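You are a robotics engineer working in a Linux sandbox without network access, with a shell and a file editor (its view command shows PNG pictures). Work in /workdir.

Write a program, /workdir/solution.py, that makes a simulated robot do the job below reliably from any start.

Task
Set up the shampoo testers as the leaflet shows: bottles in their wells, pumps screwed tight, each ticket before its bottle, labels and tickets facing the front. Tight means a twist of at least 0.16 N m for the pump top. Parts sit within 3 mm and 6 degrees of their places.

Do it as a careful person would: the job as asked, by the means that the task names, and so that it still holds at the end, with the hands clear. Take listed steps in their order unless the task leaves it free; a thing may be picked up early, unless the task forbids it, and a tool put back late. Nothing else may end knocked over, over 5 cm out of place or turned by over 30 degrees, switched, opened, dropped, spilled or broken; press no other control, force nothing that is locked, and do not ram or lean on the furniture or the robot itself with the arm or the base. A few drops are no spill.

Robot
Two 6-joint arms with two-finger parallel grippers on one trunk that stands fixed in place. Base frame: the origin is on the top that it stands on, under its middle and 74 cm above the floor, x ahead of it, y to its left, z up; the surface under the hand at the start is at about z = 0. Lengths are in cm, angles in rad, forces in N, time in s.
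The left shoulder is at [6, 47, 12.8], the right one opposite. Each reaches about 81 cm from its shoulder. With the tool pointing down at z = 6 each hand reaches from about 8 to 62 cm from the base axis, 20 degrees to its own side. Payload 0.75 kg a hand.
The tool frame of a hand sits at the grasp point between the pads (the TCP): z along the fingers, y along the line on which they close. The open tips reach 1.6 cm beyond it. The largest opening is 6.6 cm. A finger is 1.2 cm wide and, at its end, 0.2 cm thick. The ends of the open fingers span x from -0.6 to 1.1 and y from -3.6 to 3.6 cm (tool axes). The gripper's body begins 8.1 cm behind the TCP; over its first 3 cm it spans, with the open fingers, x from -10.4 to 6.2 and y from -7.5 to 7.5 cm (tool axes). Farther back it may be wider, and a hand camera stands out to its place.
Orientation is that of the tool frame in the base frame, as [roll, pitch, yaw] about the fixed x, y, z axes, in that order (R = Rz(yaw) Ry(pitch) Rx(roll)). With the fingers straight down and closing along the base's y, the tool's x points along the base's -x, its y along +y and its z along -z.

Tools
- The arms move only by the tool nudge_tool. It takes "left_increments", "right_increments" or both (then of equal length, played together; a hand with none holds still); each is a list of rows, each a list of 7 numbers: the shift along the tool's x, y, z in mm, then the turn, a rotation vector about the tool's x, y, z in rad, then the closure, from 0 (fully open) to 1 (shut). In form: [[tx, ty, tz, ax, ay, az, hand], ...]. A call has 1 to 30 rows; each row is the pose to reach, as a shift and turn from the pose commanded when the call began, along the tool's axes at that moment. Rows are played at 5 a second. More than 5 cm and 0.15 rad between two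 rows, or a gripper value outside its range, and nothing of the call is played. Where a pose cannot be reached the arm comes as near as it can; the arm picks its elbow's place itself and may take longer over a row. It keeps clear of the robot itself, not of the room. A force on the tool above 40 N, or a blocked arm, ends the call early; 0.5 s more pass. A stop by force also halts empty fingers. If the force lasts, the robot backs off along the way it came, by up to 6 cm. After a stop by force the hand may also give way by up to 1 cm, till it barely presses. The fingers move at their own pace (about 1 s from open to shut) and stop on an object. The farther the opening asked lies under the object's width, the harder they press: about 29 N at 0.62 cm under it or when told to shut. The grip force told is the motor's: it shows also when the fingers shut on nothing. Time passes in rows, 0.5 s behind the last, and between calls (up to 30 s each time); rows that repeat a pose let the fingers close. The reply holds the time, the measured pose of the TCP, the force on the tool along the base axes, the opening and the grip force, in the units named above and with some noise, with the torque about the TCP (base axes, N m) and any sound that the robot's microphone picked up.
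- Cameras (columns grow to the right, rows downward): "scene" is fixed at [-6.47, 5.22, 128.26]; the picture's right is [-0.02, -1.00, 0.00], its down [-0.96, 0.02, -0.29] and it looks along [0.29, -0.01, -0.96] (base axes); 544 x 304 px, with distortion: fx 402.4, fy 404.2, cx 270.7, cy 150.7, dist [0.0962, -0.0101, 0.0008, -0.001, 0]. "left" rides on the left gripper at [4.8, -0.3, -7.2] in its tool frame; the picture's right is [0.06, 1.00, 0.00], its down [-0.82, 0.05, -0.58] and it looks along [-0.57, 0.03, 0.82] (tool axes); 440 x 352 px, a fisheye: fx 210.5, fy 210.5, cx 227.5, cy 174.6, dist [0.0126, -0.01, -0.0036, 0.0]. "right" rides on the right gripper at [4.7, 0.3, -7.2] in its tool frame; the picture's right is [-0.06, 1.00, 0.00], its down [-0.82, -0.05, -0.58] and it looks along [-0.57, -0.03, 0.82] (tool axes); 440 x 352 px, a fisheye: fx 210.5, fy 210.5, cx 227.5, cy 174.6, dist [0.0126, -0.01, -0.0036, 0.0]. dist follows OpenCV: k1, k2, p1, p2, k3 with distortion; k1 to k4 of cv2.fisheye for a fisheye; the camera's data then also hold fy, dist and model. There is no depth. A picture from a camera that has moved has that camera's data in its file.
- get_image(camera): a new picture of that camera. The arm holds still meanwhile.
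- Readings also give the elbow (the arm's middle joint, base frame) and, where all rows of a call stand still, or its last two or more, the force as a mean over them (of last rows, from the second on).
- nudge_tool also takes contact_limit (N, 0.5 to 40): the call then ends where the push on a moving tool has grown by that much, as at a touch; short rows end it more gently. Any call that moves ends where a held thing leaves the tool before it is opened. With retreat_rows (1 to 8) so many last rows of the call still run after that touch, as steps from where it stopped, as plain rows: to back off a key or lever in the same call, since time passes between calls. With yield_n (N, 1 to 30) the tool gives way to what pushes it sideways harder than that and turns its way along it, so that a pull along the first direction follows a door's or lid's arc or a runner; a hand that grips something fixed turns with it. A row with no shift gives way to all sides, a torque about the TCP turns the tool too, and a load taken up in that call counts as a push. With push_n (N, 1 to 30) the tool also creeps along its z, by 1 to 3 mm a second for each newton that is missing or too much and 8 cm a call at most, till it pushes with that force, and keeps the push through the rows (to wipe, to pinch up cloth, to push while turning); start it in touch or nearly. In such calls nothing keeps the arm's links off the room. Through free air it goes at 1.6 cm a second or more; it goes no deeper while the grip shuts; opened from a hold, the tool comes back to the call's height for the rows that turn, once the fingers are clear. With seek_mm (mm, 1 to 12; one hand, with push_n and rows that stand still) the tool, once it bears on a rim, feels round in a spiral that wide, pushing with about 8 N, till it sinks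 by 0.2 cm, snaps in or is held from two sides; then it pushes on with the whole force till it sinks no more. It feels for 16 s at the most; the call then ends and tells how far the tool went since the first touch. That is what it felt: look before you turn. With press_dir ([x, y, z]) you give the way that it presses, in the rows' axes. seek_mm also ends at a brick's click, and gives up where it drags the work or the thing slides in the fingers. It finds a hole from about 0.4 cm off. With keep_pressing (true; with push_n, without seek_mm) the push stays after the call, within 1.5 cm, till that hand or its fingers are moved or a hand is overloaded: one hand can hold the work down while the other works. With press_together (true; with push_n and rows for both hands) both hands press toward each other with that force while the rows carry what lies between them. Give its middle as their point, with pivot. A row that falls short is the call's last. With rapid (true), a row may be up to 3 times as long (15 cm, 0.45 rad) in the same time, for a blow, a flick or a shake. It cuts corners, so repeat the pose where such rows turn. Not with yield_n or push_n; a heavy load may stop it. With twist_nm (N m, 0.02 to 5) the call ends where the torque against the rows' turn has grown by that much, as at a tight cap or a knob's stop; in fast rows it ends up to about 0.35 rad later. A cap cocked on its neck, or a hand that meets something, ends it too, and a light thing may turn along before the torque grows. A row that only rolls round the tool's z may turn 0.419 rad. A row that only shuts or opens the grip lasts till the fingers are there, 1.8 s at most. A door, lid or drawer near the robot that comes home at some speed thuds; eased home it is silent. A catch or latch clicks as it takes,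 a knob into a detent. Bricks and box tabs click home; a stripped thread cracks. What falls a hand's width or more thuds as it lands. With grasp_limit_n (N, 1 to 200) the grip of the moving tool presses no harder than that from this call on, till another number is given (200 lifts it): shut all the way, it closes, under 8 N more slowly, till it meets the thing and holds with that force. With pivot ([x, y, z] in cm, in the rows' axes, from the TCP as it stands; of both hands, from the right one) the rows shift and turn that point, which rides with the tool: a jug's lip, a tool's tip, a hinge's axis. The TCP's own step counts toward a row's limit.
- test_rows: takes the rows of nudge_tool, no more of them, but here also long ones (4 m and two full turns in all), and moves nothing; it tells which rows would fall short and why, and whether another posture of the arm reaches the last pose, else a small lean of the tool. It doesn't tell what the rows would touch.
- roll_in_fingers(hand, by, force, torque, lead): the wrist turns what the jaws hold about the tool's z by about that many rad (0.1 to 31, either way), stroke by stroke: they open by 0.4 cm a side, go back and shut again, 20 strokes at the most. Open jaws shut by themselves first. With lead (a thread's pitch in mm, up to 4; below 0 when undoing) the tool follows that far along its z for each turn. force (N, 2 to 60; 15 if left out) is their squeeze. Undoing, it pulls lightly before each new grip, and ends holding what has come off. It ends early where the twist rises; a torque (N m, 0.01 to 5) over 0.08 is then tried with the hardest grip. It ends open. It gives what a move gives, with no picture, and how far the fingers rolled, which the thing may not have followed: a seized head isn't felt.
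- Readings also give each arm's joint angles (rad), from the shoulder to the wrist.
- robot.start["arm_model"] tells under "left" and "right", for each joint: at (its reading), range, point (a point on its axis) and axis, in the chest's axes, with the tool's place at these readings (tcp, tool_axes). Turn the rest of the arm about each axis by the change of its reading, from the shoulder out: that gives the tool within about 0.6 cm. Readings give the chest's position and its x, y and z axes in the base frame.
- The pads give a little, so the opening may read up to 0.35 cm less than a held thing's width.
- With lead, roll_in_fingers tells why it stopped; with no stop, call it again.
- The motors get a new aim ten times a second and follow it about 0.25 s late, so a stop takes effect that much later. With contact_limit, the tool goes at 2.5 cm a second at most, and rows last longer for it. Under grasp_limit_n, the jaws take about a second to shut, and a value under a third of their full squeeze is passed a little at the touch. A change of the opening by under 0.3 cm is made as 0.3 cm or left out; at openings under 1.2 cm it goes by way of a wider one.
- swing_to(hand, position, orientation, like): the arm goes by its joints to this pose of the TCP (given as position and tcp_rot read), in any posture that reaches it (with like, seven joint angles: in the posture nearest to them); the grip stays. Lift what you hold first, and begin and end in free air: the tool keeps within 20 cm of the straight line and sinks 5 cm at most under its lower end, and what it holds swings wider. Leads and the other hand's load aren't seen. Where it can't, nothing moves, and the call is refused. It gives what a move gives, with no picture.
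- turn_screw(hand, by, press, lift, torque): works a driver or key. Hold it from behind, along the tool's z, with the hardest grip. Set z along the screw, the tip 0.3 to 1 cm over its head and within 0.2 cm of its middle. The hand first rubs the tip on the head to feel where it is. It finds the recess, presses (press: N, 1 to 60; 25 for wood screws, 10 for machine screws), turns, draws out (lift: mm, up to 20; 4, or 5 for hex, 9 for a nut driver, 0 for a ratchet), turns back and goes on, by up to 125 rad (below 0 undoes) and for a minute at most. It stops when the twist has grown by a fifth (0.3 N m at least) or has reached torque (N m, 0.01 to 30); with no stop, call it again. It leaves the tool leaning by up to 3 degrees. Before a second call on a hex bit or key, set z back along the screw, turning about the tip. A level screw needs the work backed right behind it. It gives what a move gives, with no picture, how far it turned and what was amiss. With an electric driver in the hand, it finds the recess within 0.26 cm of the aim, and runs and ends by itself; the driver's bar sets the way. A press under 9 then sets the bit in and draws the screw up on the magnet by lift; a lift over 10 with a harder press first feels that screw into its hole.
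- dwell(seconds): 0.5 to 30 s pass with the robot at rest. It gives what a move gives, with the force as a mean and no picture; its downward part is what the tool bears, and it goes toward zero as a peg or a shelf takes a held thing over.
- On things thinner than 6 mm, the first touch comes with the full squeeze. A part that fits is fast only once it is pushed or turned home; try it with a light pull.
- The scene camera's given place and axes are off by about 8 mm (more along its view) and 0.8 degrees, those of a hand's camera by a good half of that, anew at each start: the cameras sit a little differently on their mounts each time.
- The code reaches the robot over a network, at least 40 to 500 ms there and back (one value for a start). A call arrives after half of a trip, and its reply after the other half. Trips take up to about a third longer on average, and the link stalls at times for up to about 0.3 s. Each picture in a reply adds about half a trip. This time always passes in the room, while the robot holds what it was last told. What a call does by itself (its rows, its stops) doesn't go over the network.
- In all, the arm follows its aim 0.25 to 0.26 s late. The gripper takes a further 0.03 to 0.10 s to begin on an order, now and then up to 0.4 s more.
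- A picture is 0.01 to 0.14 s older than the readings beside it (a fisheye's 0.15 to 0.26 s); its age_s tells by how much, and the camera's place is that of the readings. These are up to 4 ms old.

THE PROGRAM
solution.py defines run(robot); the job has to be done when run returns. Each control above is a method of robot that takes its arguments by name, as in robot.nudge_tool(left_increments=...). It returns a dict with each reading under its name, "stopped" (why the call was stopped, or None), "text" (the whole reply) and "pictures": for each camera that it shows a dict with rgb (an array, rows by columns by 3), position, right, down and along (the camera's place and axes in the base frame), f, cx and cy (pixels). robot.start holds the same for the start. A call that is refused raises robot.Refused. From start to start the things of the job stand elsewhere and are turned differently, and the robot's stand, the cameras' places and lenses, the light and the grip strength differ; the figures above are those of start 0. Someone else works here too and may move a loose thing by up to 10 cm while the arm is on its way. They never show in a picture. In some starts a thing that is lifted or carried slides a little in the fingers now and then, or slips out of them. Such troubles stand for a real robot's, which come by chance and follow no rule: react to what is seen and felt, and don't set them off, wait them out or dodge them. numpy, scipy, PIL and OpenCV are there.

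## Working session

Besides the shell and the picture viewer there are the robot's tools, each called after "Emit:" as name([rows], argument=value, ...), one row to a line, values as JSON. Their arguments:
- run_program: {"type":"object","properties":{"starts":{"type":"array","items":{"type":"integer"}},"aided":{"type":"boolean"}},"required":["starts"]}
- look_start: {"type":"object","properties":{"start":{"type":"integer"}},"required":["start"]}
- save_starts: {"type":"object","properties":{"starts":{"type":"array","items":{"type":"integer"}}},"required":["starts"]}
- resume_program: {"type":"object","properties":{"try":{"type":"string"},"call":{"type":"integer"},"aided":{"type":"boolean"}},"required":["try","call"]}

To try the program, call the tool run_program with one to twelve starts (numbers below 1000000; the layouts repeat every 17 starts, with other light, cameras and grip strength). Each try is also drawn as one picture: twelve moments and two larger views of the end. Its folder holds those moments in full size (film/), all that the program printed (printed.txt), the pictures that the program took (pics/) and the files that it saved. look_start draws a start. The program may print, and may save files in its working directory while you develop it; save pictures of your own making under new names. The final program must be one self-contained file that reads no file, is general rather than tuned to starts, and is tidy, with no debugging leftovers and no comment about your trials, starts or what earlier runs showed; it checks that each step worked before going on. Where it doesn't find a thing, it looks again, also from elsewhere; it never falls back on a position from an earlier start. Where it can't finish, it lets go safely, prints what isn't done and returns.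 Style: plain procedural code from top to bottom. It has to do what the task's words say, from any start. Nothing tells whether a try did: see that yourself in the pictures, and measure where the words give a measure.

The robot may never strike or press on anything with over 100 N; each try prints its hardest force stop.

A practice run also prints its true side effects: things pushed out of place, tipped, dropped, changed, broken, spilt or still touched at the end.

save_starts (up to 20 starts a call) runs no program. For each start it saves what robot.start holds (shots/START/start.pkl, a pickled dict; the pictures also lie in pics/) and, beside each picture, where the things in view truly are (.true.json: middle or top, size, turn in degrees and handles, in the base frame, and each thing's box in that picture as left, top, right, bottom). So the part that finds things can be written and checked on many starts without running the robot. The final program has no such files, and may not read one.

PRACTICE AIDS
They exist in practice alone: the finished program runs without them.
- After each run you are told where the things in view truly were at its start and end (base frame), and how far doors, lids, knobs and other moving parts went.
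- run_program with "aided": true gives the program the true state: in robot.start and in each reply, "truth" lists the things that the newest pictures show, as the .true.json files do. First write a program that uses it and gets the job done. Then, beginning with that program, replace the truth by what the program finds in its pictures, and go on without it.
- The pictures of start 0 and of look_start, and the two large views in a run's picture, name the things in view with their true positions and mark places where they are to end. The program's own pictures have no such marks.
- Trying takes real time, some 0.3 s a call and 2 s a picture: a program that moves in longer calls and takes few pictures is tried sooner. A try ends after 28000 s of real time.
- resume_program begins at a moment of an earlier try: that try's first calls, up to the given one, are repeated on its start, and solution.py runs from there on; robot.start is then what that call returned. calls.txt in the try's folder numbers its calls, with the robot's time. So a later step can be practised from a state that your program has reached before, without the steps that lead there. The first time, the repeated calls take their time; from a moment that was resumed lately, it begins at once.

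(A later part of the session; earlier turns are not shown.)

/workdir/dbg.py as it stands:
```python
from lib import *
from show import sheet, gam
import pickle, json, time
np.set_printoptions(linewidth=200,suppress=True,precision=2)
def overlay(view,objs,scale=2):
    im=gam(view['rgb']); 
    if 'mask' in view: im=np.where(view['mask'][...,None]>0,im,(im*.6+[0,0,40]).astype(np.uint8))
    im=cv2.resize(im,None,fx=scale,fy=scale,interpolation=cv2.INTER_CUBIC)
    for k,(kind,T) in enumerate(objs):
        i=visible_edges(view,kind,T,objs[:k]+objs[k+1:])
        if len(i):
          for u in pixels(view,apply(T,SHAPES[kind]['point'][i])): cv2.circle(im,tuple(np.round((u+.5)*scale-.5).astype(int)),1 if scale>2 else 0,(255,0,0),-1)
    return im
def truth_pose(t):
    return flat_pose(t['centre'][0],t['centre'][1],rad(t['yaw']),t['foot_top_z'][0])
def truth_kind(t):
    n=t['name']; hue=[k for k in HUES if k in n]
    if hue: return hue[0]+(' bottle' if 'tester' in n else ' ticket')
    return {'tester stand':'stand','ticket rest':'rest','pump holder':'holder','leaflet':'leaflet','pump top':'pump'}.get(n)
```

```bash
cd /workdir && cat src/e_match.py; cat showlog.py
```

```text
# ---------------------------------------------------------------- matching shapes to pictures

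def project(view, X):
    """Pixels of points that are given in the camera's frame."""
    x, y, z, k = X[..., 0], X[..., 1], X[..., 2], view['dist']
    if view['model'] == 'fisheye':
        r = np.hypot(x, y) + 1e-9
        t = np.arctan2(r, z)
        s = np.minimum(t, 1.5) ** 2
        scale = t * (1 + s * (k[0] + s * (k[1] + s * (k[2] + s * k[3])))) / r
        u, v = x * scale, y * scale
    else:
        a, b = x / np.maximum(z, 1e-3), y / np.maximum(z, 1e-3)
        s = np.minimum(a * a + b * b, 2)
        scale = 1 + s * (k[0] + s * (k[1] + s * k[4]))
        u = a * scale + 2 * k[2] * a * b + k[3] * (s + 2 * a * a)
        v = b * scale + k[2] * (s + 2 * b * b) + 2 * k[3] * a * b
    uv = np.stack([view['cx'] + view['f'] * u, view['cy'] + view['fy'] * v], -1)
    return np.clip(uv, -2000, 2000).astype(np.float32)


def pixels(view, points):
    return project(view, apply(inv(view['pose']), points))


def sample(image, uv, how=cv2.INTER_LINEAR):
    if uv.ndim == 2:
        return sample(image, uv[None], how)[0]
    return cv2.remap(image, uv.astype(np.float32), None, how)


def free_pixels(view, camera):
    """Marks the pixels that show neither the lens's rim nor the robot."""
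    mask = np.ones(view['rgb'].shape[:2], np.uint8)
    if view['model'] == 'fisheye':
        rows, columns = np.indices(mask.shape)
        mask[np.hypot(columns - view['cx'], rows - view['cy']) > 1.08 * view['f']] = 0
    for side in MIRROR:
        opening = nodes[side + ' arm']['opening']
        if side == camera:
            z = np.linspace(FINGER[0, 0], FINGER[-1, 0], 25)
            width, depth = (np.interp(-z, -FINGER[:, 0], FINGER[:, k]) for k in (1, 2))
            for sign in (-1, 1):
                corners = np.array([np.c_[s * width, sign * (opening / 2 + t * depth), z]
                                    for s in (-1, 1) for t in (0, 1)])
                uv = pixels(view, apply(place(side), corners)).astype(np.int32)
                for k in range(len(z) - 1):
                    cv2.fillConvexPoly(mask, cv2.convexHull(uv[:, k:k + 2].reshape(-1, 2)), 0)
        else:
            for sphere in arm_spheres(side, true_joints(side), opening):
                X = apply(inv(view['pose']), sphere[:3])
                if X[2] > 3:
                    size = 1.15 * view['f'] * sphere[3] / norm(X)
                    cv2.circle(mask, tuple(project(view, X).astype(int)), int(size + 1), 0, -1)
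    return cv2.erode(mask, np.ones((7, 7), np.uint8), borderValue=0)


TOP_SAMPLES = np.array([[x, y, 0] for x in range(4, 54) for y in range(-42, 42)])


def make_view(picture, camera):
    """A picture made ready for matching: the top's colour is scaled to (1, 1, 1)."""
    view = dict(picture, camera=camera, pose=place(camera + ' camera'), reply=belief['reply'])
    view['mask'] = free_pixels(view, camera)
    image = picture['rgb'].astype(np.float32)
    uv = pixels(view, TOP_SAMPLES)
    seen = sample(image, uv)[sample(view['mask'], uv, cv2.INTER_NEAREST) > 0]
    if len(seen) < 100:
        seen = image[view['mask'] > 0]
    bright = seen[seen.mean(1) >= np.percentile(seen.mean(1), 30)] + 1
    cast = np.median(bright / bright.mean(1, keepdims=True), 0)
    view['image'] = cv2.GaussianBlur(image / cast / np.median(bright.mean(1)), (0, 0), 0.7)
    soft = cv2.GaussianBlur(view['image'], (0, 0), 1.3)
    weight = (view['mask'] / 8 / (soft.mean(2) + .25))[..., None].astype(np.float32)
    view['slopes'] = [cv2.Sobel(soft, -1, *axis) * weight for axis in ((1, 0), (0, 1))]
    return view


def blocked(eye, points, kind, T):
    """Which lines of sight from the eye to the points pass through this thing."""
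    form, back = SHAPES[kind], inv(T)
    eye, points = apply(back, eye), apply(back, points)
    rays = unit(points - eye)
    near = np.flatnonzero(norm(np.cross(form['middle'] - eye, rays), axis=1) < form['radius'])
    hit = np.zeros(len(points), bool)
    for planes in form['solids'] if len(near) else []:
        a = planes[:, :3] @ eye - planes[:, 3] + .02
        b = points[near] @ planes[:, :3].T - planes[:, 3] + .02
        t = a / np.where(a == b, 1e-9, a - b)
        enters = np.where((a > 0) & (b <= 0), t, 0).max(1)
        leaves = np.where((a <= 0) & (b > 0), t, 1).min(1)
        hit[near] |= (enters < leaves) & ~((a > 0) & (b > 0)).any(1)
    return hit


def visible_edges(view, kind, T, others):
    """The samples of the thing's outline and markings that this view should show."""
    form, eye = SHAPES[kind], view['pose'][:3, 3]
    to_eye = apply(inv(T), eye) - form['point']
    sight = unit(to_eye)
    facing1, facing2 = (sight * form['face1']).sum(1), (sight * form['face2']).sum(1)
    grazing = np.minimum(norm(to_eye, axis=1) / 130, .2)
    i = np.flatnonzero(np.where(form['marked'], facing1 > grazing, facing1 * facing2 < 0))
    if len(i):
        i = i[sample(view['mask'], pixels(view, apply(T, form['point'][i])), cv2.INTER_NEAREST) > 0]
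    outline = ~form['marked'][i, None]
    beside = form['point'][i] - outline * (.03 * form['inward'][i] + 40 * sight[i])
    i = i[~blocked(eye, apply(T, beside), kind, T)]
    for other in others:
        i = i[~blocked(eye, apply(T, form['point'][i]), *other)]
    return i


def edge_geometry(view, kind, T, i):
    """Pixels, inward normals, weights and Jacobians (for a step in the thing's frame)."""
    form, A = SHAPES[kind], inv(view['pose']) @ T
    points = form['point'][i]
    uv = project(view, apply(A, points))
    G = np.stack([project(view, apply(A, points + d)) - uv for d in np.eye(3) / 50], -1) * 50
    tangent = np.einsum('nij,nj->ni', G, form['tangent'][i])
    weight = np.minimum(norm(tangent, axis=1) * form['length'][i], 4) / 4
    normal = unit(tangent)[:, ::-1] * [-1, 1]
    normal *= np.sign(np.einsum('ni,nij,nj->n', normal, G, form['inward'][i]))[:, None]
    pull = np.einsum('ni,nij->nj', normal, G)
    return uv, normal, weight, np.c_[pull, np.cross(points, pull)]


def edge_strength(slope, contrast, lenient):
    """The expected change of colour counts in full, any other by the share lenient."""
    expected = (slope * contrast).sum(-1)
    if not lenient:
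        return expected
    tint = slope - slope.mean(-1, keepdims=True)
    return np.maximum(expected, lenient * (abs(slope.mean(-1)) + norm(tint, axis=-1)))


def find_edges(view, uv, normal, contrast, reach, lenient):
    """Offsets along the normals to the likeliest edges, and how clear those are (0 to 1)."""
    step = 0.5
    offsets = np.arange(-reach - 1, reach + 1.01, step)
    line = uv[:, None] + normal[:, None] * offsets[:, None]
    sideways = (normal[:, ::-1] * [-1, 1])[:, None]
    profile = sum(sample(view['image'], line + k * sideways) for k in (-1.5, 0, 1.5)) / 3
    slope = edge_strength((profile[:, 2:] - profile[:, :-2]) / (2 * step), contrast[:, None], lenient)
    peak = ((slope[:, 1:-1] >= slope[:, :-2]) & (slope[:, 1:-1] > slope[:, 2:])
            & (sample(view['mask'], line[:, 2:-2], cv2.INTER_NEAREST) > 0))
    strength = peak * np.maximum(slope[:, 1:-1], 0) / (profile.mean(2)[:, 2:-2] + .25)
    offsets = offsets[2:-2]
    j = (strength / (strength + .06) * np.exp(-.8 * (offsets / reach) ** 2)).argmax(1)
    k = np.arange(len(j))
    a, b, c = slope[k, j], slope[k, j + 1], slope[k, j + 2]
    fraction = np.clip(.5 * (a - c) / np.minimum(a - 2 * b + c, -1e-9), -.5, .5)
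    return offsets[j] + step * fraction, strength[k, j] ** 2 / (strength[k, j] ** 2 + .02 ** 2)


def edge_scores(views, kind, T, others, steps, lenient=0):
    """How well the edges fit for each of these steps away from the pose T."""
    form, total = SHAPES[kind], np.zeros(len(steps))
    turns = Rotation.from_rotvec(steps[:, 3:]).as_matrix()
    for view in views:
        i = visible_edges(view, kind, T, others)
        i = i[::1 + len(i) // 160]
        if len(i):
            _, normal, weight, _ = edge_geometry(view, kind, T, i)
            moved = form['point'][i] @ turns.transpose(0, 2, 1) + steps[:, None, :3]
            uv = project(view, apply(inv(view['pose']) @ T, moved))
            slope = sum(sample(view['slopes'][k], uv) * np.float32(normal[:, k, None]) for k in (0, 1))
            response = edge_strength(slope, np.float32(form['contrast'][i]), lenient)
            total += response / (abs(response) + .04) @ weight
    return total


def search_widely(views, kind, T, covariance, others, tries, lenient):
    """The best of many steps drawn from the uncertainty, narrowed down round by round."""
    random = np.random.default_rng(0)
    values, vectors = np.linalg.eigh(covariance)
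    root = vectors * np.sqrt(np.maximum(values, 0))
    best = np.zeros((1, 6))
    for scale in (1.2, .5, .25, .12, .06):
        draws = np.repeat(best, tries // len(best), 0)
        draws = np.r_[best, draws + scale * random.normal(size=draws.shape)]
        scores = edge_scores(views, kind, T, others, draws @ root.T, lenient)
        ranked = draws[np.argsort(.004 * abs(scores).max() * (draws ** 2).sum(1) - scores)]
        best = ranked[:1]
        for draw in ranked[:300]:
            if len(best) < 6 and norm(best - draw, axis=1).min() > .8:
                best = np.r_[best, [draw]]
        tries = max(tries // 2, 180)
    return best @ root.T


MATCH_FLOOR = spread(0.03, 0.15)


def refine(views, kind, T, covariance, others, change, lenient):
    """Draws the edges to those in the pictures, beginning with this step away from T."""
    for reach in (4, 3, 2, 2):
        found, guess = [], T @ step_pose(change)
        for view in views:
            i = visible_edges(view, kind, guess, others)
            if len(i):
                uv, normal, weight, J = edge_geometry(view, kind, guess, i)
                found.append((J, weight) + find_edges(view, uv, normal, SHAPES[kind]['contrast'][i],
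                                                      reach, lenient))
        if not found:
            return dict(quality=0, amount=0, merit=0)
        J, weight, offset, clear = (np.concatenate(column) for column in zip(*found))
        target = offset + J @ change
        for _ in range(4):
            w = weight * clear / (1 + ((target - J @ change) / (reach / 4)) ** 2)
            H = J.T @ (J * w[:, None])
            damp = np.eye(6) - H @ inv(H + inv(MATCH_FLOOR))
            after = inv(inv(covariance) + damp @ H)
            change = after @ damp @ (J.T @ (w * target))
    hits = (weight * clear) @ (abs(target - J @ change) < 1)
    return dict(T=T @ step_pose(change), covariance=(after + after.T) / 2,
                quality=hits / weight.sum(), amount=weight.sum(),
                merit=hits / (weight.sum() + 15) - .003 * change @ inv(covariance) @ change)


def match(views, kind, T, covariance, others=(), lenient=0, candidates=1):
    """Fits a thing's pose to the views, given a guess and its covariance.

    Returns the pose, its covariance, the share of the edges that were found and their amount."""
    covariance = covariance + 1e-10 * np.eye(6)
    doubt, shown = 0, []
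    for view in views:
        i = visible_edges(view, kind, T, others)
        if len(i) >= 8:
            J = edge_geometry(view, kind, T, i)[3]
            doubt = max(doubt, np.sqrt(np.einsum('ni,ij,nj->n', J, covariance, J).mean()))
            shown.append(view)
    changes = np.zeros((1, 6))
    if doubt > 1.5:
        tries = int(np.clip(200 * doubt, 400, 2400) * np.sqrt(candidates))
        changes = search_widely(shown, kind, T, covariance, others, tries, lenient)[:candidates]
    return max((refine(shown, kind, T, covariance, others, change, lenient) for change in changes),
               key=lambda fit: fit['merit'])


def surroundings(but=()):
    return [(nodes[name]['kind'], place(name)) for name in things() if name not in but]


def track(view, name, least=0.5, slack=None):
    """Matches a known thing in a new view and learns from it if it is there. Returns the fit.

    If it fits poorly, it may have moved by as much as the covariance slack allows."""
    camera = view['camera'] + ' camera'
    view['pose'] = place(camera)
    kind, T, others = nodes[name]['kind'], place(name), surroundings([name])
    lenient = .6 * (nodes[name]['parent'] is not None or 'pump' in name)
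    fit = match([view], kind, T, uncertainty(name, camera), others, lenient, 3)
    if slack is not None and fit['quality'] < .85 and fit['amount'] >= 12:
        moved = match([view], kind, T, uncertainty(name, camera) + slack, others, lenient, 6)
        if moved['merit'] > fit['merit'] + .08 and moved['quality'] > least:
            loosen(name, slack)
            fit = moved
    fit['good'] = fit['quality'] >= least and fit['amount'] >= 12
    if fit['good']:
        accept(name, camera, inv(view['pose']) @ fit['T'], fit['covariance'])
        view['pose'] = place(camera)
    return fit
from dbg import *
import sys
L=pickle.load(open(sys.argv[1]+'/log.pkl','rb')); idx=eval(sys.argv[2]); cols=int(sys.argv[3]); sc=float(sys.argv[4])
crop=eval(sys.argv[5]) if len(sys.argv)>5 else None
ims=[]
for i in idx:
    e=L[i]; v=dict(e['pic'],pose=e['pose'],mask=np.ones_like(e['mask'])); im=overlay(v,e['objs'] if len(sys.argv)<7 else [],sc)
    if crop: im=im[int(crop[1]*sc):int(crop[3]*sc),int(crop[0]*sc):int(crop[2]*sc)].copy()
    ims.append(im)
sheet(ims,cols,1,labels=[f"{i} {L[i]['h']} {L[i]['tag']}" for i in idx])
```

```bash
cd /workdir && python showlog.py runs/039_start47 "[150,151,152,153,154,157]" 3 1.5 && ls -la tmp/a.png; cat src/b_shapes.py | sed -n 60,146p
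```

```text
-rw-r--r-- 1 agent agent 2423970 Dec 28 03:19 tmp/a.png
    return dict(edges=edge_samples(rows(V, V[:-1]), rows(W, V[1:]), face1, face2,
                                   -unit(face1 + face2), contrast, False, spacing),
                planes=np.c_[normals, (rows(V) @ normals.T).max(0)],
                box=(T @ shift(*(low + high) / 2), (high - low) / 2, rounding))


def block(hx, hy, bottom, top, contrast, x=0, y=0, spacing=0.4):
    return solid([rectangle(hx, hy, z, x, y) for z in (bottom, top)], contrast, spacing=spacing)


def marking(outline, contrast, T=np.eye(4), spacing=0.3):
    """An outline on a face, such as the rim of a hole or of a label."""
    V = apply(T, outline)
    W = np.roll(V, -1, 0)
    face = np.tile(T[:3, 2], (len(V), 1))
    return dict(edges=edge_samples(V, W, face, face, unit(np.cross(face, W - V)), contrast,
                                   True, spacing))


def rim(r, z, inward):
    """The end of a round part, which shows wherever the part's side does."""
    V = circle(r, z)
    W = np.roll(V, -1, 0)
    face = unit((V + W) * [1, 1, 0])
    return dict(edges=edge_samples(V, W, face, face, np.tile([0, 0, inward], (len(V), 1)), LIGHTER,
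                                   True, .3))


def shape(parts):
    out = {key: np.concatenate([p['edges'][key] for p in parts]) for key in parts[0]['edges']}
    out['solids'] = [p['planes'] for p in parts if 'planes' in p]
    out['boxes'] = [p['box'] for p in parts if 'box' in p]
    out['middle'] = (out['point'].min(0) + out['point'].max(0)) / 2
    out['radius'] = norm(out['point'] - out['middle'], axis=1).max()
    return out


def front_face(y):
    return pose(rx(np.pi / 2), (0, y, 0))


LEAFLET_FACE = pose(rx(rad(62)), (0, -9.65, 0))


def make_shapes():
    places = (-1, 0, 1)
    shapes = {
        'stand': shape(
            [block(14.5, 6.2, 0, STAND_TOP, DARKER)]
            + [marking(rectangle(2.36, 2.36, STAND_TOP, k * WELL_PITCH, WELL_Y), DARKER)
               for k in places]
            + [marking(rectangle(3.16, .24, STAND_TOP, k * WELL_PITCH, SLOT_Y), DARKER)
               for k in places]),
        'rest': shape([block(12, 1.97, 0, 2.2, HUES['almond'])]),
        'holder': shape(
            [block(4, 11.4, 0, .4, WHITER), block(2.2, 11.4, 9.4, 9.8, WHITER)]
            + [block(2.2, .2, .4, 9.4, WHITER, y=y) for y in (-11.2, 11.2)]
            + [marking(circle(.6, 9.8, y=k * 7.55), DARKER) for k in places]),
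        'leaflet': shape([solid([rectangle(21, 15, z, y=15) for z in (-.2, 0)], WHITER,
                                LEAFLET_FACE, spacing=1)])}
    shapes['leaflet']['boxes'] += [(shift(0, 2.7, 6), np.array([21, 7, 6]), 0)]
    axis = [solid([circle(.13, TUBE_TIP), circle(.22, -8.05), circle(.22, -1.9)], WHITER),
            solid([circle(.22, -2.05), circle(.36, -1.89), circle(.48, -1.6), circle(.48, .05)], WHITER),
            solid([circle(COLLAR_RADIUS, 0), circle(COLLAR_RADIUS, 1.8), circle(1.48, 1.9)], WHITER),
            solid([circle(1.15, 2.24), circle(1.15, 3.13), circle(.95, 3.3)], WHITER)]
    nozzle = [solid([ring(.33, .33, .15, z, n=3) for z in (1, 2.9)], WHITER,
                    pose(rx(np.pi / 2), (0, 0, 2.9)))]
    details = [marking(circle(1.15, 0), DARKER, pose(rx(np.pi))), rim(COLLAR_RADIUS, 0, 1),
               rim(1.56, 1.86, -1), rim(1.15, 2.24, 1)]
    shapes.update({'pump': shape(axis + nozzle + details), 'pump axis': shape(axis),
                   'nozzle': shape(nozzle)})
    for name, hue in HUES.items():
        bottle = [solid([ring(2.05, 2.05, .95, 0), ring(2.16, 2.16, 1.05, .25),
                         ring(2.16, 2.16, 1.05, 8.45), ring(2.06, 2.06, 1.01, 8.71),
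                         ring(1.2, 1.2, 1.15, 9.65)], hue),
                  solid([circle(1.01, 9.4), circle(1.01, BOTTLE_TOP)], hue),
                  marking(circle(.77, BOTTLE_TOP), DARKER),
                  marking(rectangle(1.37, 2.75, 0, y=5.65), -hue, front_face(-2.17))]
        ticket = [block(3, .15, 0, TICKET_TOP, hue, spacing=.2),
                  *[marking([[x, -.15, TICKET_TOP], [x, .15, TICKET_TOP]], LIGHTER) for x in (-3, 3)],
                  marking(rectangle(2.35, 1.03, 0, y=3.48), -hue, front_face(-.16))]
        shapes[name + ' bottle'], shapes[name + ' body'] = shape(bottle), shape(bottle[:-1])
        shapes[name + ' ticket'], shapes[name + ' card'] = shape(ticket), shape(ticket[:-1])
    return shapes


SHAPES = make_shapes()
```

View /workdir/tmp/a.png

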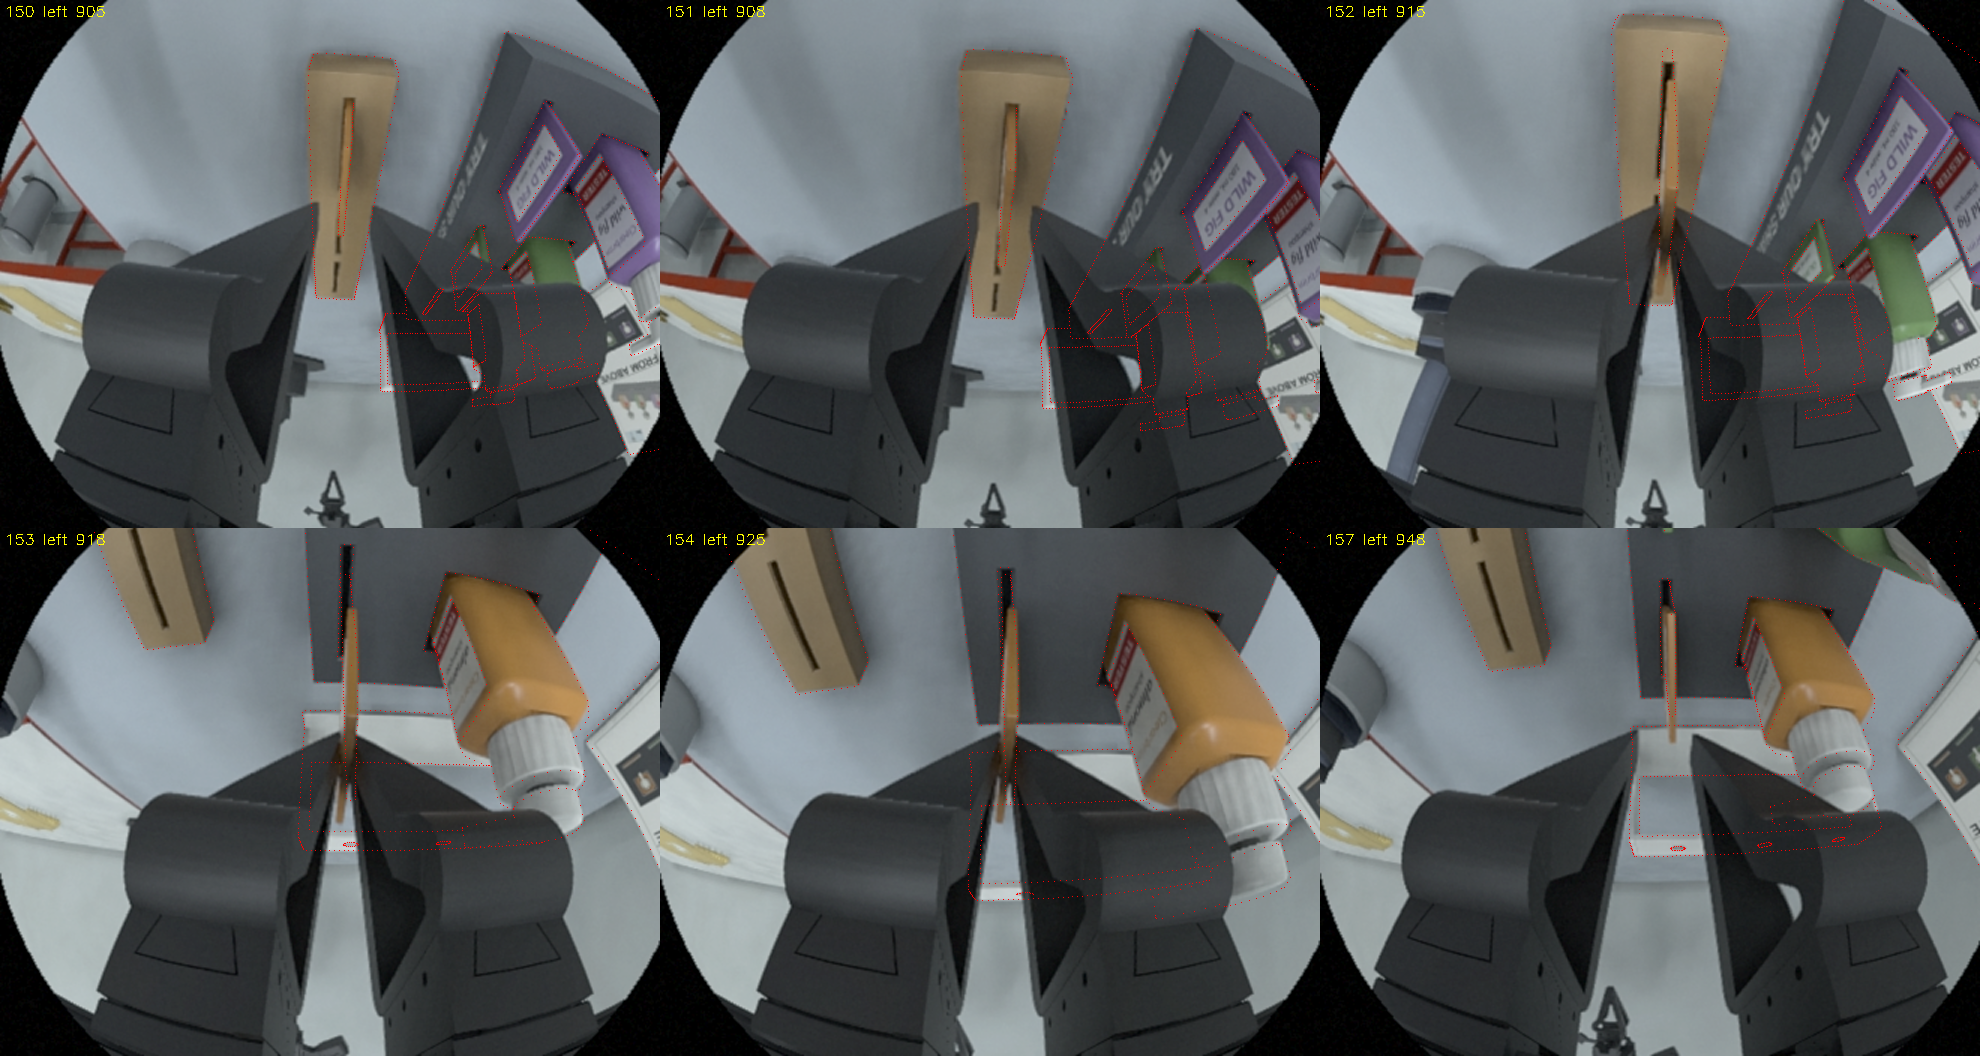

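```bash
cd /workdir && for s in 43 44 48; do echo == $s; grep -v '^$' runs/039_start$s/printed.txt | sed -n '/put_in_place fig ticket/,$p' | grep -v 'plan_move\|put_down\|see_noz\|tighten\|put_in_place [a-z]* b\|put_in_place pump\|settles\|bo:\| b:\|bott:' | sed 's/stand:[0-9]*\/[0-9]*//; s/^ *[0-9]* *[0-9]* *//' | cut -c1-150; done
```

```text
== 43
put_in_place fig ticket stand
pick_up fig ticket <left tilt25 w0.3 c0.3 final>
look#112 ! fig tick:95/50 
look#113 ! fig tick:94/58 
look#114 ! fig tick:91/46 
look#115 fig tick:98/46  est[-9.57 -4.81 5.91 yaw-1 tilt1] true[-9.49 -4.79 foot5.8 yaw0 tilt1]
look#116 fig tick:99/46  est[-9.49 -4.66 3.63 yaw0 tilt0] true[-9.51 -4.59 foot3.6 yaw1 tilt0]
lower 0.9 -> True 0.43 Fz 2.4
lower 0 -> True 0.07 Fz 18.6
look#117  fig tick:97/36 est[-9.54 -4.66 1.60 yaw-0 tilt0] true[-9.51 -4.59 foot1.6 yaw1 tilt0]
put_in_place olive ticket stand
pick_up olive ticket <left tilt0 w0.3 c0.2 final>
look#118  olive ti:88/34 
look#119 ! olive ti:92/41 
look#120 ! olive ti:93/35~0.5,6 est[5.36 -14.11 3.32 yaw30 tilt6] true[5.80 -13.59 foot3.3 yaw31 tilt0]
look#121 olive ti:95/39~0.6,4  est[-0.64 -4.76 6.06 yaw0 tilt4] true[0.15 -4.52 foot5.7 yaw1 tilt6]
look#122 olive ti:87/39  est[0.05 -4.76 3.67 yaw-0 tilt0] true[0.66 -4.55 foot3.2 yaw1 tilt9]
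lower 0.9 -> True 0.89 Fz 14.5
lower 0 -> False 0.54 Fz 25.6
look#123  olive ti:84/34 est[-0.03 -4.65 1.60 yaw1 tilt0] true[0.36 -4.59 foot1.6 yaw0 tilt21]
put_in_place almond ticket stand
pick_up almond ticket <left tilt0 w0.3 c0.4 final>
look#124 almond t:96/51 
look#125 almond t:87/62 
look#126  almond t:74/31~0.4,4 
look#127 almond t:92/33  est[9.41 -4.62 6.15 yaw-0 tilt0] true[9.62 -4.46 foot6.0 yaw0 tilt3]
look#128 almond t:93/33  est[9.53 -4.67 3.69 yaw-0 tilt0] true[9.73 -4.55 foot3.5 yaw0 tilt4]
lower 0.9 -> True 1.23 Fz 11.9
lower 0 -> False 0.51 Fz 18.6
look#129 ! almond t:91/33 est[9.49 -4.65 1.60 yaw0 tilt1] true[9.40 -4.39 foot1.6 yaw1 tilt19]
inspect 
look#133  fig tick:91/53 est[-9.55 -4.65 1.59 yaw-0 tilt0] true[-9.51 -4.59 foot1.6 yaw0 tilt0]
look#134  olive ti:77/56~0.2,9 est[0.04 -4.48 1.65 yaw7 tilt6] true[0.35 -4.49 foot1.6 yaw0 tilt21]
look#135  almond t:78/55~0.2,8 est[9.48 -4.49 1.62 yaw6 tilt7] true[9.40 -4.39 foot1.6 yaw1 tilt19]
put_in_place fig ticket stand
put_in_place olive ticket stand
pick_up olive ticket <left tilt0 w0.3 c1.3 final>
look#139 ! olive ti:87/33~0.1,9 est[0.09 -4.56 1.70 yaw-1 tilt6] true[0.35 -4.49 foot1.6 yaw0 tilt21]
look#140  olive ti:90/41 est[0.20 -4.61 1.73 yaw-0 tilt7] true[0.35 -4.49 foot1.6 yaw0 tilt21]
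look#141  olive ti:71/28~0.3,3 est[0.35 -4.45 4.58 yaw0 tilt10] true[0.23 -4.30 foot4.4 yaw1 tilt21]
look#142 olive ti:87/32~0.5,4  est[-0.43 -4.66 6.25 yaw1 tilt4] true[0.46 -4.58 foot6.3 yaw0 tilt11]
look#143 olive ti:89/33~0.3,2  est[-0.22 -4.65 3.94 yaw1 tilt2] true[0.67 -4.65 foot3.6 yaw-1 tilt15]
lower 0.9 -> True 0.76 Fz 10.1
lower 0 -> True 0.33 Fz 20.3
look#144 ! olive ti:93/34 est[-0.12 -4.65 1.59 yaw-0 tilt0] true[0.66 -4.55 foot1.6 yaw-1 tilt23]
put_in_place almond ticket stand
pick_up almond ticket <left tilt12 w0.3 c1.2 final>
look#145  almond t:85/35~0.3,9 est[9.49 -4.59 1.88 yaw-1 tilt8] true[9.42 -4.49 foot1.6 yaw1 tilt19]
look#146  almond t:93/64~0.3,4 est[9.76 -4.62 2.08 yaw-0 tilt12] true[9.42 -4.49 foot1.6 yaw1 tilt19]
look#147  almond t:94/44 est[9.80 -4.61 5.00 yaw-0 tilt13] true[9.32 -4.50 foot4.4 yaw0 tilt19]
look#148 almond t:98/45  est[9.62 -4.71 6.24 yaw-0 tilt1] true[9.73 -4.55 foot6.2 yaw0 tilt6]
look#149 almond t:95/45  est[9.52 -4.74 3.65 yaw0 tilt1] true[9.63 -4.56 foot3.6 yaw1 tilt5]
lower 0.9 -> True 1.16 Fz 9.6
lower 0 -> True 0.06 Fz 8.9
look#150  almond t:98/32~0.2,7 est[9.46 -4.67 1.43 yaw-0 tilt7] true[9.71 -4.45 foot1.6 yaw1 tilt20]
The testers are set up.
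VERDICT FAIL 1891s 825 calls fb 0.1/0/0 ft 0.1/0/0 fp 13.4 ob 0.2/1/0 ot 1.1/-1/23! op 13.4 ab 0.1/0/0 at 0.9/1/20! ap 13.4
== 44
put_in_place fig ticket stand
pick_up fig ticket <left tilt25 w0.3 c0.3 final>
look#103 ! fig tick:87/34~0.0,3 
look#104 ! fig tick:85/39 
look#105 ! fig tick:67/48~0.3,2 
look#106 fig tick:86/47~0.2,3  est[-9.50 -4.65 5.99 yaw0 tilt3] true[-9.25 -4.58 foot5.8 yaw0 tilt2]
look#107 fig tick:90/47  est[-9.42 -4.74 3.62 yaw-0 tilt0] true[-9.10 -4.81 foot3.4 yaw0 tilt2]
lower 0.9 -> True 1.24 Fz 19.8
lower 0 -> True -0.02 Fz 18.1
look#108  fig tick:76/34 est[-9.52 -4.63 1.60 yaw-0 tilt2] true[-9.98 -4.63 foot1.6 yaw1 tilt16]
put_in_place olive ticket stand
pick_up olive ticket <left tilt0 w0.3 c0.5 final>
look#109 ! olive ti:90/33 
look#110 ! olive ti:92/40 
look#111  olive ti:86/34~0.4,4 
look#112 olive ti:88/33  est[-0.10 -4.52 6.04 yaw0 tilt1] true[0.06 -4.51 foot5.8 yaw0 tilt4]
look#113 olive ti:86/33  est[-0.04 -4.65 3.72 yaw-0 tilt0] true[0.14 -4.63 foot3.5 yaw0 tilt3]
lower 0.9 -> True 1.27 Fz 12.4
lower 0 -> False 0.47 Fz 17.8
look#114  olive ti:88/32 est[0.08 -4.64 1.61 yaw0 tilt1] true[-0.06 -4.59 foot1.6 yaw0 tilt19]
put_in_place almond ticket stand
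pick_up almond ticket <left tilt12 w0.3 c1.4 final>
look#115 ! almond t:86/33~0.1,4 
look#116 ! almond t:96/39 
look#117 ! almond t:82/23 
look#118 almond t:99/24  est[9.50 -4.65 6.30 yaw-1 tilt2] true[9.34 -4.64 foot6.2 yaw0 tilt1]
look#119 almond t:99/24  est[9.55 -4.65 3.75 yaw-0 tilt0] true[9.56 -4.59 foot3.7 yaw0 tilt1]
lower 0.9 -> True 0.70 Fz 1.6
lower 0 -> True 0.02 Fz 11.1
look#120  almond t:99/32 est[9.41 -4.66 1.60 yaw-0 tilt1] true[9.44 -4.66 foot1.6 yaw0 tilt3]
inspect 
look#124  fig tick:69/25 est[-9.54 -4.62 1.60 yaw-1 tilt2] true[-9.98 -4.63 foot1.6 yaw1 tilt16]
look#125  olive ti:94/38~0.2,7 est[-0.11 -4.64 1.70 yaw-0 tilt7] true[-0.06 -4.59 foot1.6 yaw0 tilt19]
look#126 ! almond t:98/24 est[9.42 -4.66 1.61 yaw0 tilt1] true[9.44 -4.66 foot1.6 yaw0 tilt3]
pick_up almond bottle <left tilt0 w4.3 c2.0 final>
go_to failed left [46.27 10.99 13.45] q [ 0.73  0.72  0.78  0.    1.65 -0.62]
lower 1.7 -> True 0.96 Fz -0.2
lower 0 -> False 0.53 Fz 12.3
lose pump 3 -> None 
inspect 
look#141  fig tick:71/24 est[-9.51 -4.62 1.59 yaw-1 tilt3] true[-9.98 -4.63 foot1.6 yaw1 tilt16]
look#142  olive ti:93/24 est[-0.09 -4.68 1.76 yaw-1 tilt7] true[-0.06 -4.59 foot1.6 yaw0 tilt19]
look#143  almond t:99/24 est[9.42 -4.66 1.61 yaw0 tilt1] true[9.44 -4.66 foot1.6 yaw0 tilt3]
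pick_up almond bottle <left tilt0 w4.3 c0.0 final>
settle 0.33 [ 0.07 -0.02  0.32]
lower 1.7 -> True 1.50 Fz -1.1
lower 0 -> True 0.25 Fz 11.6
look#152  
look#153  
look#154 ! 
look#155  
look#156 ! 
recheck_fixtures  -> None 
find_fallen pump 3 True 0.50 [46.97 12.01  6.72] [0.22 0.07 0.97] (46s)
study pump 3
look#157 ! pump 3:0/0! 
look#158  pump 3:50/7! 
look#159  pump 3:46/5! 
study -> False 
find pump 3 -> False (4s)
look#160 ! 
look#161 ! 
look#162  
look#163  
recheck_fixtures  -> None 
find_fallen pump 3 True 0.47 [36.33 56.12 11.67] [ 0.64 -0.23  0.73] (27s)
study pump 3
look#164 pump 3:31/44! 
look#165  pump 3:12/79! 
look#166 pump 3:25/81! 
study -> False 
find pump 3 -> False (8s)
look#167 ! 
look#168  
look#169 
look#170  
recheck_fixtures  -> None 
find_fallen pump 3 True 0.51 [36.72 56.2  12.07] [ 0.81 -0.    0.59] (43s)
study pump 3
look#171 pump 3:53/56~1.6,2 
look#172  pump 3:24/79! 
look#173  pump 3:33/39! 
look#174 ! pump 3:49/71! 
study -> False 
find pump 3 -> False (9s)
put_in_place -> False 
put_in_place -> False 
put_in_place -> False 
Not done: putting a pump on the almond bottle, and all later steps.
VERDICT FAIL 2024s 972 calls fb 0.1/-1/0 ft 0.8/1/16! fp 13.4 ob 0.1/-1/0 ot 0.8/0/19! op 13.4 ab 0.1/0/0 at 0.1/0/3 ap 13.4
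== 48
put_in_place fig ticket stand
pick_up fig ticket <left tilt25 w0.3 c0.3 final>
look#107  fig tick:96/33 
look#108  fig tick:85/37 
look#109  fig tick:93/42 est[-5.41 -13.15 3.24 yaw-18 tilt1] true[-5.56 -12.91 foot3.2 yaw-18 tilt0]
look#110 fig tick:86/42  est[-9.75 -4.76 5.84 yaw-1 tilt1] true[-9.80 -4.60 foot5.5 yaw0 tilt1]
look#111 fig tick:95/42  est[-9.47 -4.62 3.70 yaw0 tilt0] true[-9.42 -4.40 foot3.4 yaw1 tilt1]
lower 0.9 -> True 0.54 Fz 2.3
lower 0 -> True 0.35 Fz 15.1
look#112  fig tick:96/34 est[-9.46 -4.64 1.61 yaw0 tilt1] true[-9.45 -4.50 foot1.6 yaw0 tilt0]
put_in_place olive ticket stand
pick_up olive ticket <left tilt12 w0.3 c0.5 final>
look#113  olive ti:90/33 
look#114  olive ti:91/54 
look#115  olive ti:77/27~0.5,4 est[1.51 -15.23 3.14 yaw-16 tilt4] true[1.76 -15.29 foot3.1 yaw-17 tilt0]
look#116 olive ti:90/25  est[-0.10 -4.68 5.65 yaw0 tilt1] true[0.07 -4.65 foot5.6 yaw-1 tilt4]
look#117 olive ti:94/24  est[0.11 -4.58 3.68 yaw0 tilt0] true[0.19 -4.58 foot3.6 yaw-1 tilt4]
lower 0.9 -> True 1.06 Fz 6.9
lower 0 -> True 0.22 Fz 8.0
look#118  olive ti:86/45 est[0.01 -4.64 1.60 yaw-1 tilt0] true[0.19 -4.58 foot1.6 yaw-1 tilt20]
put_in_place almond ticket stand
pick_up almond ticket <right tilt25 w0.3 c0.3 final>
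look#119  almond t:88/37 
look#120 ! almond t:91/44 
look#121  almond t:87/50 
look#122 almond t:93/49  est[9.43 -4.70 5.91 yaw-0 tilt0] true[9.40 -4.74 foot5.9 yaw0 tilt0]
look#123 almond t:94/49  est[9.43 -4.56 3.73 yaw0 tilt0] true[9.43 -4.64 foot3.7 yaw0 tilt1]
lower 0.9 -> True 0.29 Fz 2.1
lower 0 -> True 0.04 Fz 11.4
look#124  almond t:98/37~0.2,1 est[9.47 -4.45 1.63 yaw-0 tilt0] true[9.43 -4.64 foot1.6 yaw0 tilt2]
inspect 
look#128  fig tick:84/26 est[-9.45 -4.66 1.60 yaw1 tilt0] true[-9.45 -4.50 foot1.6 yaw0 tilt0]
look#129  olive ti:69/27~0.1,4 est[-0.03 -4.70 1.64 yaw-3 tilt3] true[0.19 -4.58 foot1.6 yaw-1 tilt20]
look#130  almond t:89/27 est[9.54 -4.50 1.64 yaw0 tilt0] true[9.43 -4.64 foot1.6 yaw0 tilt2]
roll -0.06@0.13 did -0.05 False z12.15 Mz-0.09 open2.96 g33.0
put_in_place fig ticket stand
put_in_place olive ticket stand
put_in_place almond ticket stand
The testers are set up.
VERDICT FAIL 1580s 820 calls fb 0.2/-1/0 ft 0.2/0/0 fp 13.4 ob 0.1/-1/0 ot 0.9/-1/20! op 13.4 ab 0.0/-1/0 at 0.1/0/0 ap 13.4
```

```bash
cd /workdir && cat multi.py; python multi.py 8 4 "(195,20,255,250)" 039_start43:119,120,122,123,126,128 039_start48:115,117
```

```text
"""multi.py cols scale crop RUN:idx,idx ..."""
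from dbg import *
import sys
cols=int(sys.argv[1]); sc=float(sys.argv[2]); crop=eval(sys.argv[3]); ims=[]; labels=[]
for a in sys.argv[4:]:
    run,idx=a.split(':'); L=pickle.load(open('runs/'+run+'/log.pkl','rb'))
    for i in eval('['+idx+']'):
        e=L[i]; v=dict(e['pic'],pose=e['pose'],mask=np.ones_like(e['mask'])); im=overlay(v,e['objs'],sc)
        if crop: im=im[int(crop[1]*sc):int(crop[3]*sc),int(crop[0]*sc):int(crop[2]*sc)].copy()
        ims.append(im); labels.append(f"{run[-3:]} {i}")
sheet(ims,cols,1,labels=labels)
```

View /workdir/tmp/a.png

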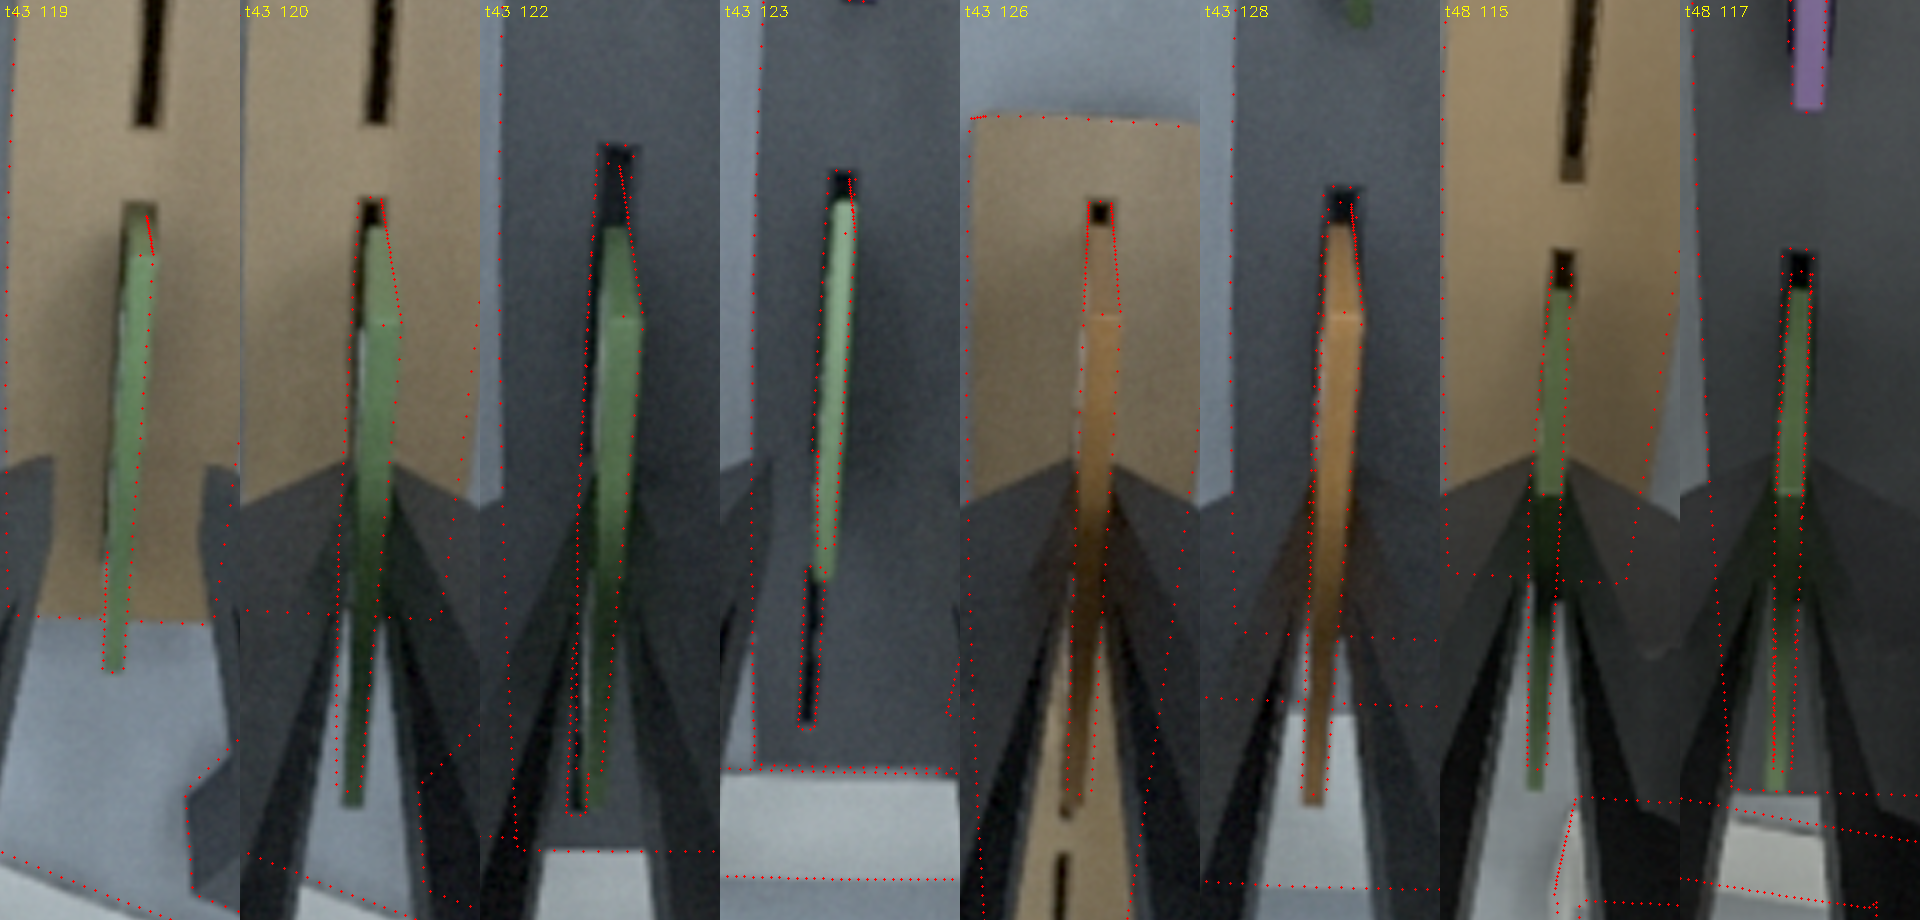

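```bash
cd /workdir && cat > rl.sh <<'E'
#!/bin/bash
# rl.sh RUN from to [all]
if [ -n "$4" ]; then F='settles'; else F='look#'; fi
grep -v '^$' runs/$1/printed.txt | awk -v a=$2 -v b=$3 '$1>=a && $1<=b' | grep -v "$F" | sed -E 's/^ *([0-9]+) +[0-9]+ /\1/' | cut -c1-${W:-160}
E
chmod +x rl.sh; ./rl.sh 039_start45 0 2000 | grep -v 'roll \|see_nozzle True'
```

```text
4 explore 
44  find stand -> True 
44  find rest -> True 
44  find holder -> True 
44  find leaflet -> True 
44  find fig bottle -> True 
44  find olive bottle -> True 
44  find almond bottle -> True 
44  find fig ticket -> True 
44  find olive ticket -> True 
44  find almond ticket -> True 
44  read_leaflet  -> ('fig', 'olive', 'almond') 
56  find pump 1 -> True (16s)
56  study fig bottle
60  study olive bottle
63  study almond bottle
66  study fig ticket
69  study olive ticket
73  study almond ticket
76  study pump 1
89  study pump 2
101  study pump 3
115 free_pumps 
115  plan_move pump 1 stand -> <right tilt89 w0.9 c7.4 [ 45. -27.]> (10s)
115  pick_up pump 1 <right tilt89 w0.9 c7.4 [ 45. -27.]>
131  put_down pump 1 <right tilt89 w0.9 c7.4 [ 45. -27.]>
133   lower 0 -> True 0.25 Fz 10.3
138   study pump 1
144  plan_move pump 1 stand -> <right tilt80 w3.1 c0.1 final> 
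144  plan_move pump 2 stand -> <right tilt99 w0.9 c7.3 [ 24. -24.]> (10s)
144  pick_up pump 2 <right tilt99 w0.9 c7.3 [ 24. -24.]>
160  put_down pump 2 <right tilt99 w0.9 c7.3 [ 24. -24.]>
162   lower 0 -> True -0.05 Fz 13.8
167   study pump 2
173  plan_move pump 2 stand -> <right tilt60 w3.1 c0.0 final> 
173  plan_move pump 3 stand -> <right tilt91 w0.4 c8.0 [ 33. -30.]> (5s)
173  pick_up pump 3 <right tilt91 w0.4 c8.0 [ 33. -30.]>
179   settle 0.29 [ 0.05  0.05 -0.27]
189  put_down pump 3 <right tilt91 w0.4 c8.0 [ 33. -30.]>
192   lower 0 -> True -0.64 Fz 2.1
197   study pump 3
206  plan_move pump 3 stand -> <right tilt90 w3.1 c0.6 final> (4s)
206 put_in_place fig bottle stand
206  plan_move fig bottle stand -> <left tilt0 w4.3 c0.0 final> 
206  pick_up fig bottle <left tilt0 w4.3 c0.0 final>
219  put_down fig bottle <left tilt0 w4.3 c0.0 final>
231   lower 1.7 -> True 1.04 Fz 0.5
232   lower 0 -> True 0.22 Fz 14.4
237 put_in_place olive bottle stand
237  plan_move olive bottle stand -> <left tilt0 w4.3 c0.0 final> 
237  pick_up olive bottle <left tilt0 w4.3 c0.0 final>
242   settle 0.26 [-0.1  -0.07  0.22]
250  put_down olive bottle <left tilt0 w4.3 c0.0 final>
260   lower 1.7 -> True 1.09 Fz -0.7
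261   lower 0 -> True 0.27 Fz 11.9
266 put_in_place almond bottle stand
266  plan_move almond bottle stand -> <left tilt15 w4.3 c0.2 final> 
266  pick_up almond bottle <left tilt15 w4.3 c0.2 final>
281  put_down almond bottle <left tilt15 w4.3 c0.2 final>
282   go_to off 0.73 [ 0.14 -0.27  0.67]
292   lower 1.7 -> True 1.29 Fz 0.4
293   lower 0 -> True 0.25 Fz 10.7
298 put_in_place pump 1 fig bottle
298  plan_move pump 1 fig bottle -> <right tilt70 w3.1 c2.1 final> 
298  pick_up pump 1 <right tilt70 w3.1 c2.1 final>
312  put_down pump 1 <right tilt70 w3.1 c2.1 final>
312   go_to failed right [39.92 18.92 23.84] q [nan nan nan nan nan nan]
322   settle 0.33 [-0.25  0.01 -0.2 ]
330   lower 3.4 -> True 2.95 Fz 1.5
341   lower 1.2 -> True 0.70 Fz 2.4
342   lower 0 -> False 0.68 Fz 5.3
347 tighten pump 1
398  settle 0.31 [0.06 0.07 0.29]
444 put_in_place pump 2 olive bottle
444  plan_move pump 2 olive bottle -> <right tilt80 w3.1 c2.0 final> (3s)
444  pick_up pump 2 <right tilt80 w3.1 c2.0 final>
451   settle 0.29 [-0.15  0.05 -0.22]
463  put_down pump 2 <right tilt80 w3.1 c2.0 final>
474   lower 3.4 -> True 2.73 Fz 0.6
485   lower 1.2 -> True 0.88 Fz 1.5
486   lower 0 -> True 0.06 Fz 4.3
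491 tighten pump 2
562 put_in_place pump 3 almond bottle
562  plan_move pump 3 almond bottle -> <right tilt90 w3.1 c2.1 final> (4s)
562  pick_up pump 3 <right tilt90 w3.1 c2.1 final>
578  put_down pump 3 <right tilt90 w3.1 c2.1 final>
595   lower 3.4 -> True 2.43 Fz 1.7
607   lower 1.2 -> True 0.75 Fz 1.3
608   lower 0 -> False 0.74 Fz 9.6
613 tighten pump 3
633  see_nozzle False [ 1.23  0.4  -3.  ] [-0.27  0.05 10.21] yaw53 sum3.5 true[yaw38 top14.0 tilt0]
656  settle 0.26 [-0.    0.2  -0.15]
670  settle 0.35 [-0.04 -0.06 -0.33]
676  settle 0.49 [ 0.06 -0.04 -0.48]
707  see_nozzle False [   1.33    1.21 -102.  ] [0.01 0.06 9.06] yaw34 sum16.3 
710  see_nozzle False [  1.32   1.04 -99.  ] [-0.11 -0.03  9.08] yaw34 sum16.3 
710  lose pump 3 -> None 
710 tighten -> False 
710 inspect 
725  lose almond bottle -> None 
734 put_in_place fig bottle stand
734 put_in_place olive bottle stand
734 put_in_place almond bottle stand
750  recheck_fixtures  -> None 
750  find_fallen almond bottle True 0.65 [39.09 -1.68 12.19] [ 0.01 -0.   -1.  ] (51s)
750  study almond bottle
758   go_to off 0.70 [-0.48  0.25  0.44]
767   go_to off 1.08 [ 0.68 -0.37 -0.75]
779  study -> False 
779  find almond bottle -> False 
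780  go_to off 0.66 [0.43 0.48 0.15]
800  go_to off 0.77 [ 0.15 -0.67  0.35]
806  go_to off 0.76 [-0.17  0.51  0.53]
818  go_to off 0.66 [-0.31  0.52  0.28]
820  recheck_fixtures  -> None 
820  find_fallen almond bottle True 0.71 [39.23 -1.71 12.34] [-0.01 -0.   -1.  ] (22s)
820  study almond bottle
821   go_to off 0.84 [-0.35 -0.5   0.58]
823  plan_move almond bottle stand -> None 
823 put_in_place -> False 
823 inspect 
824  go_to off 1.01 [-0.57 -0.53  0.64]
831  go_to off 1.22 [-0.41 -0.54 -1.01]
842 put_in_place fig bottle stand
842 put_in_place olive bottle stand
842 put_in_place almond bottle stand
842  plan_move almond bottle stand -> None 
842 put_in_place -> False 
```

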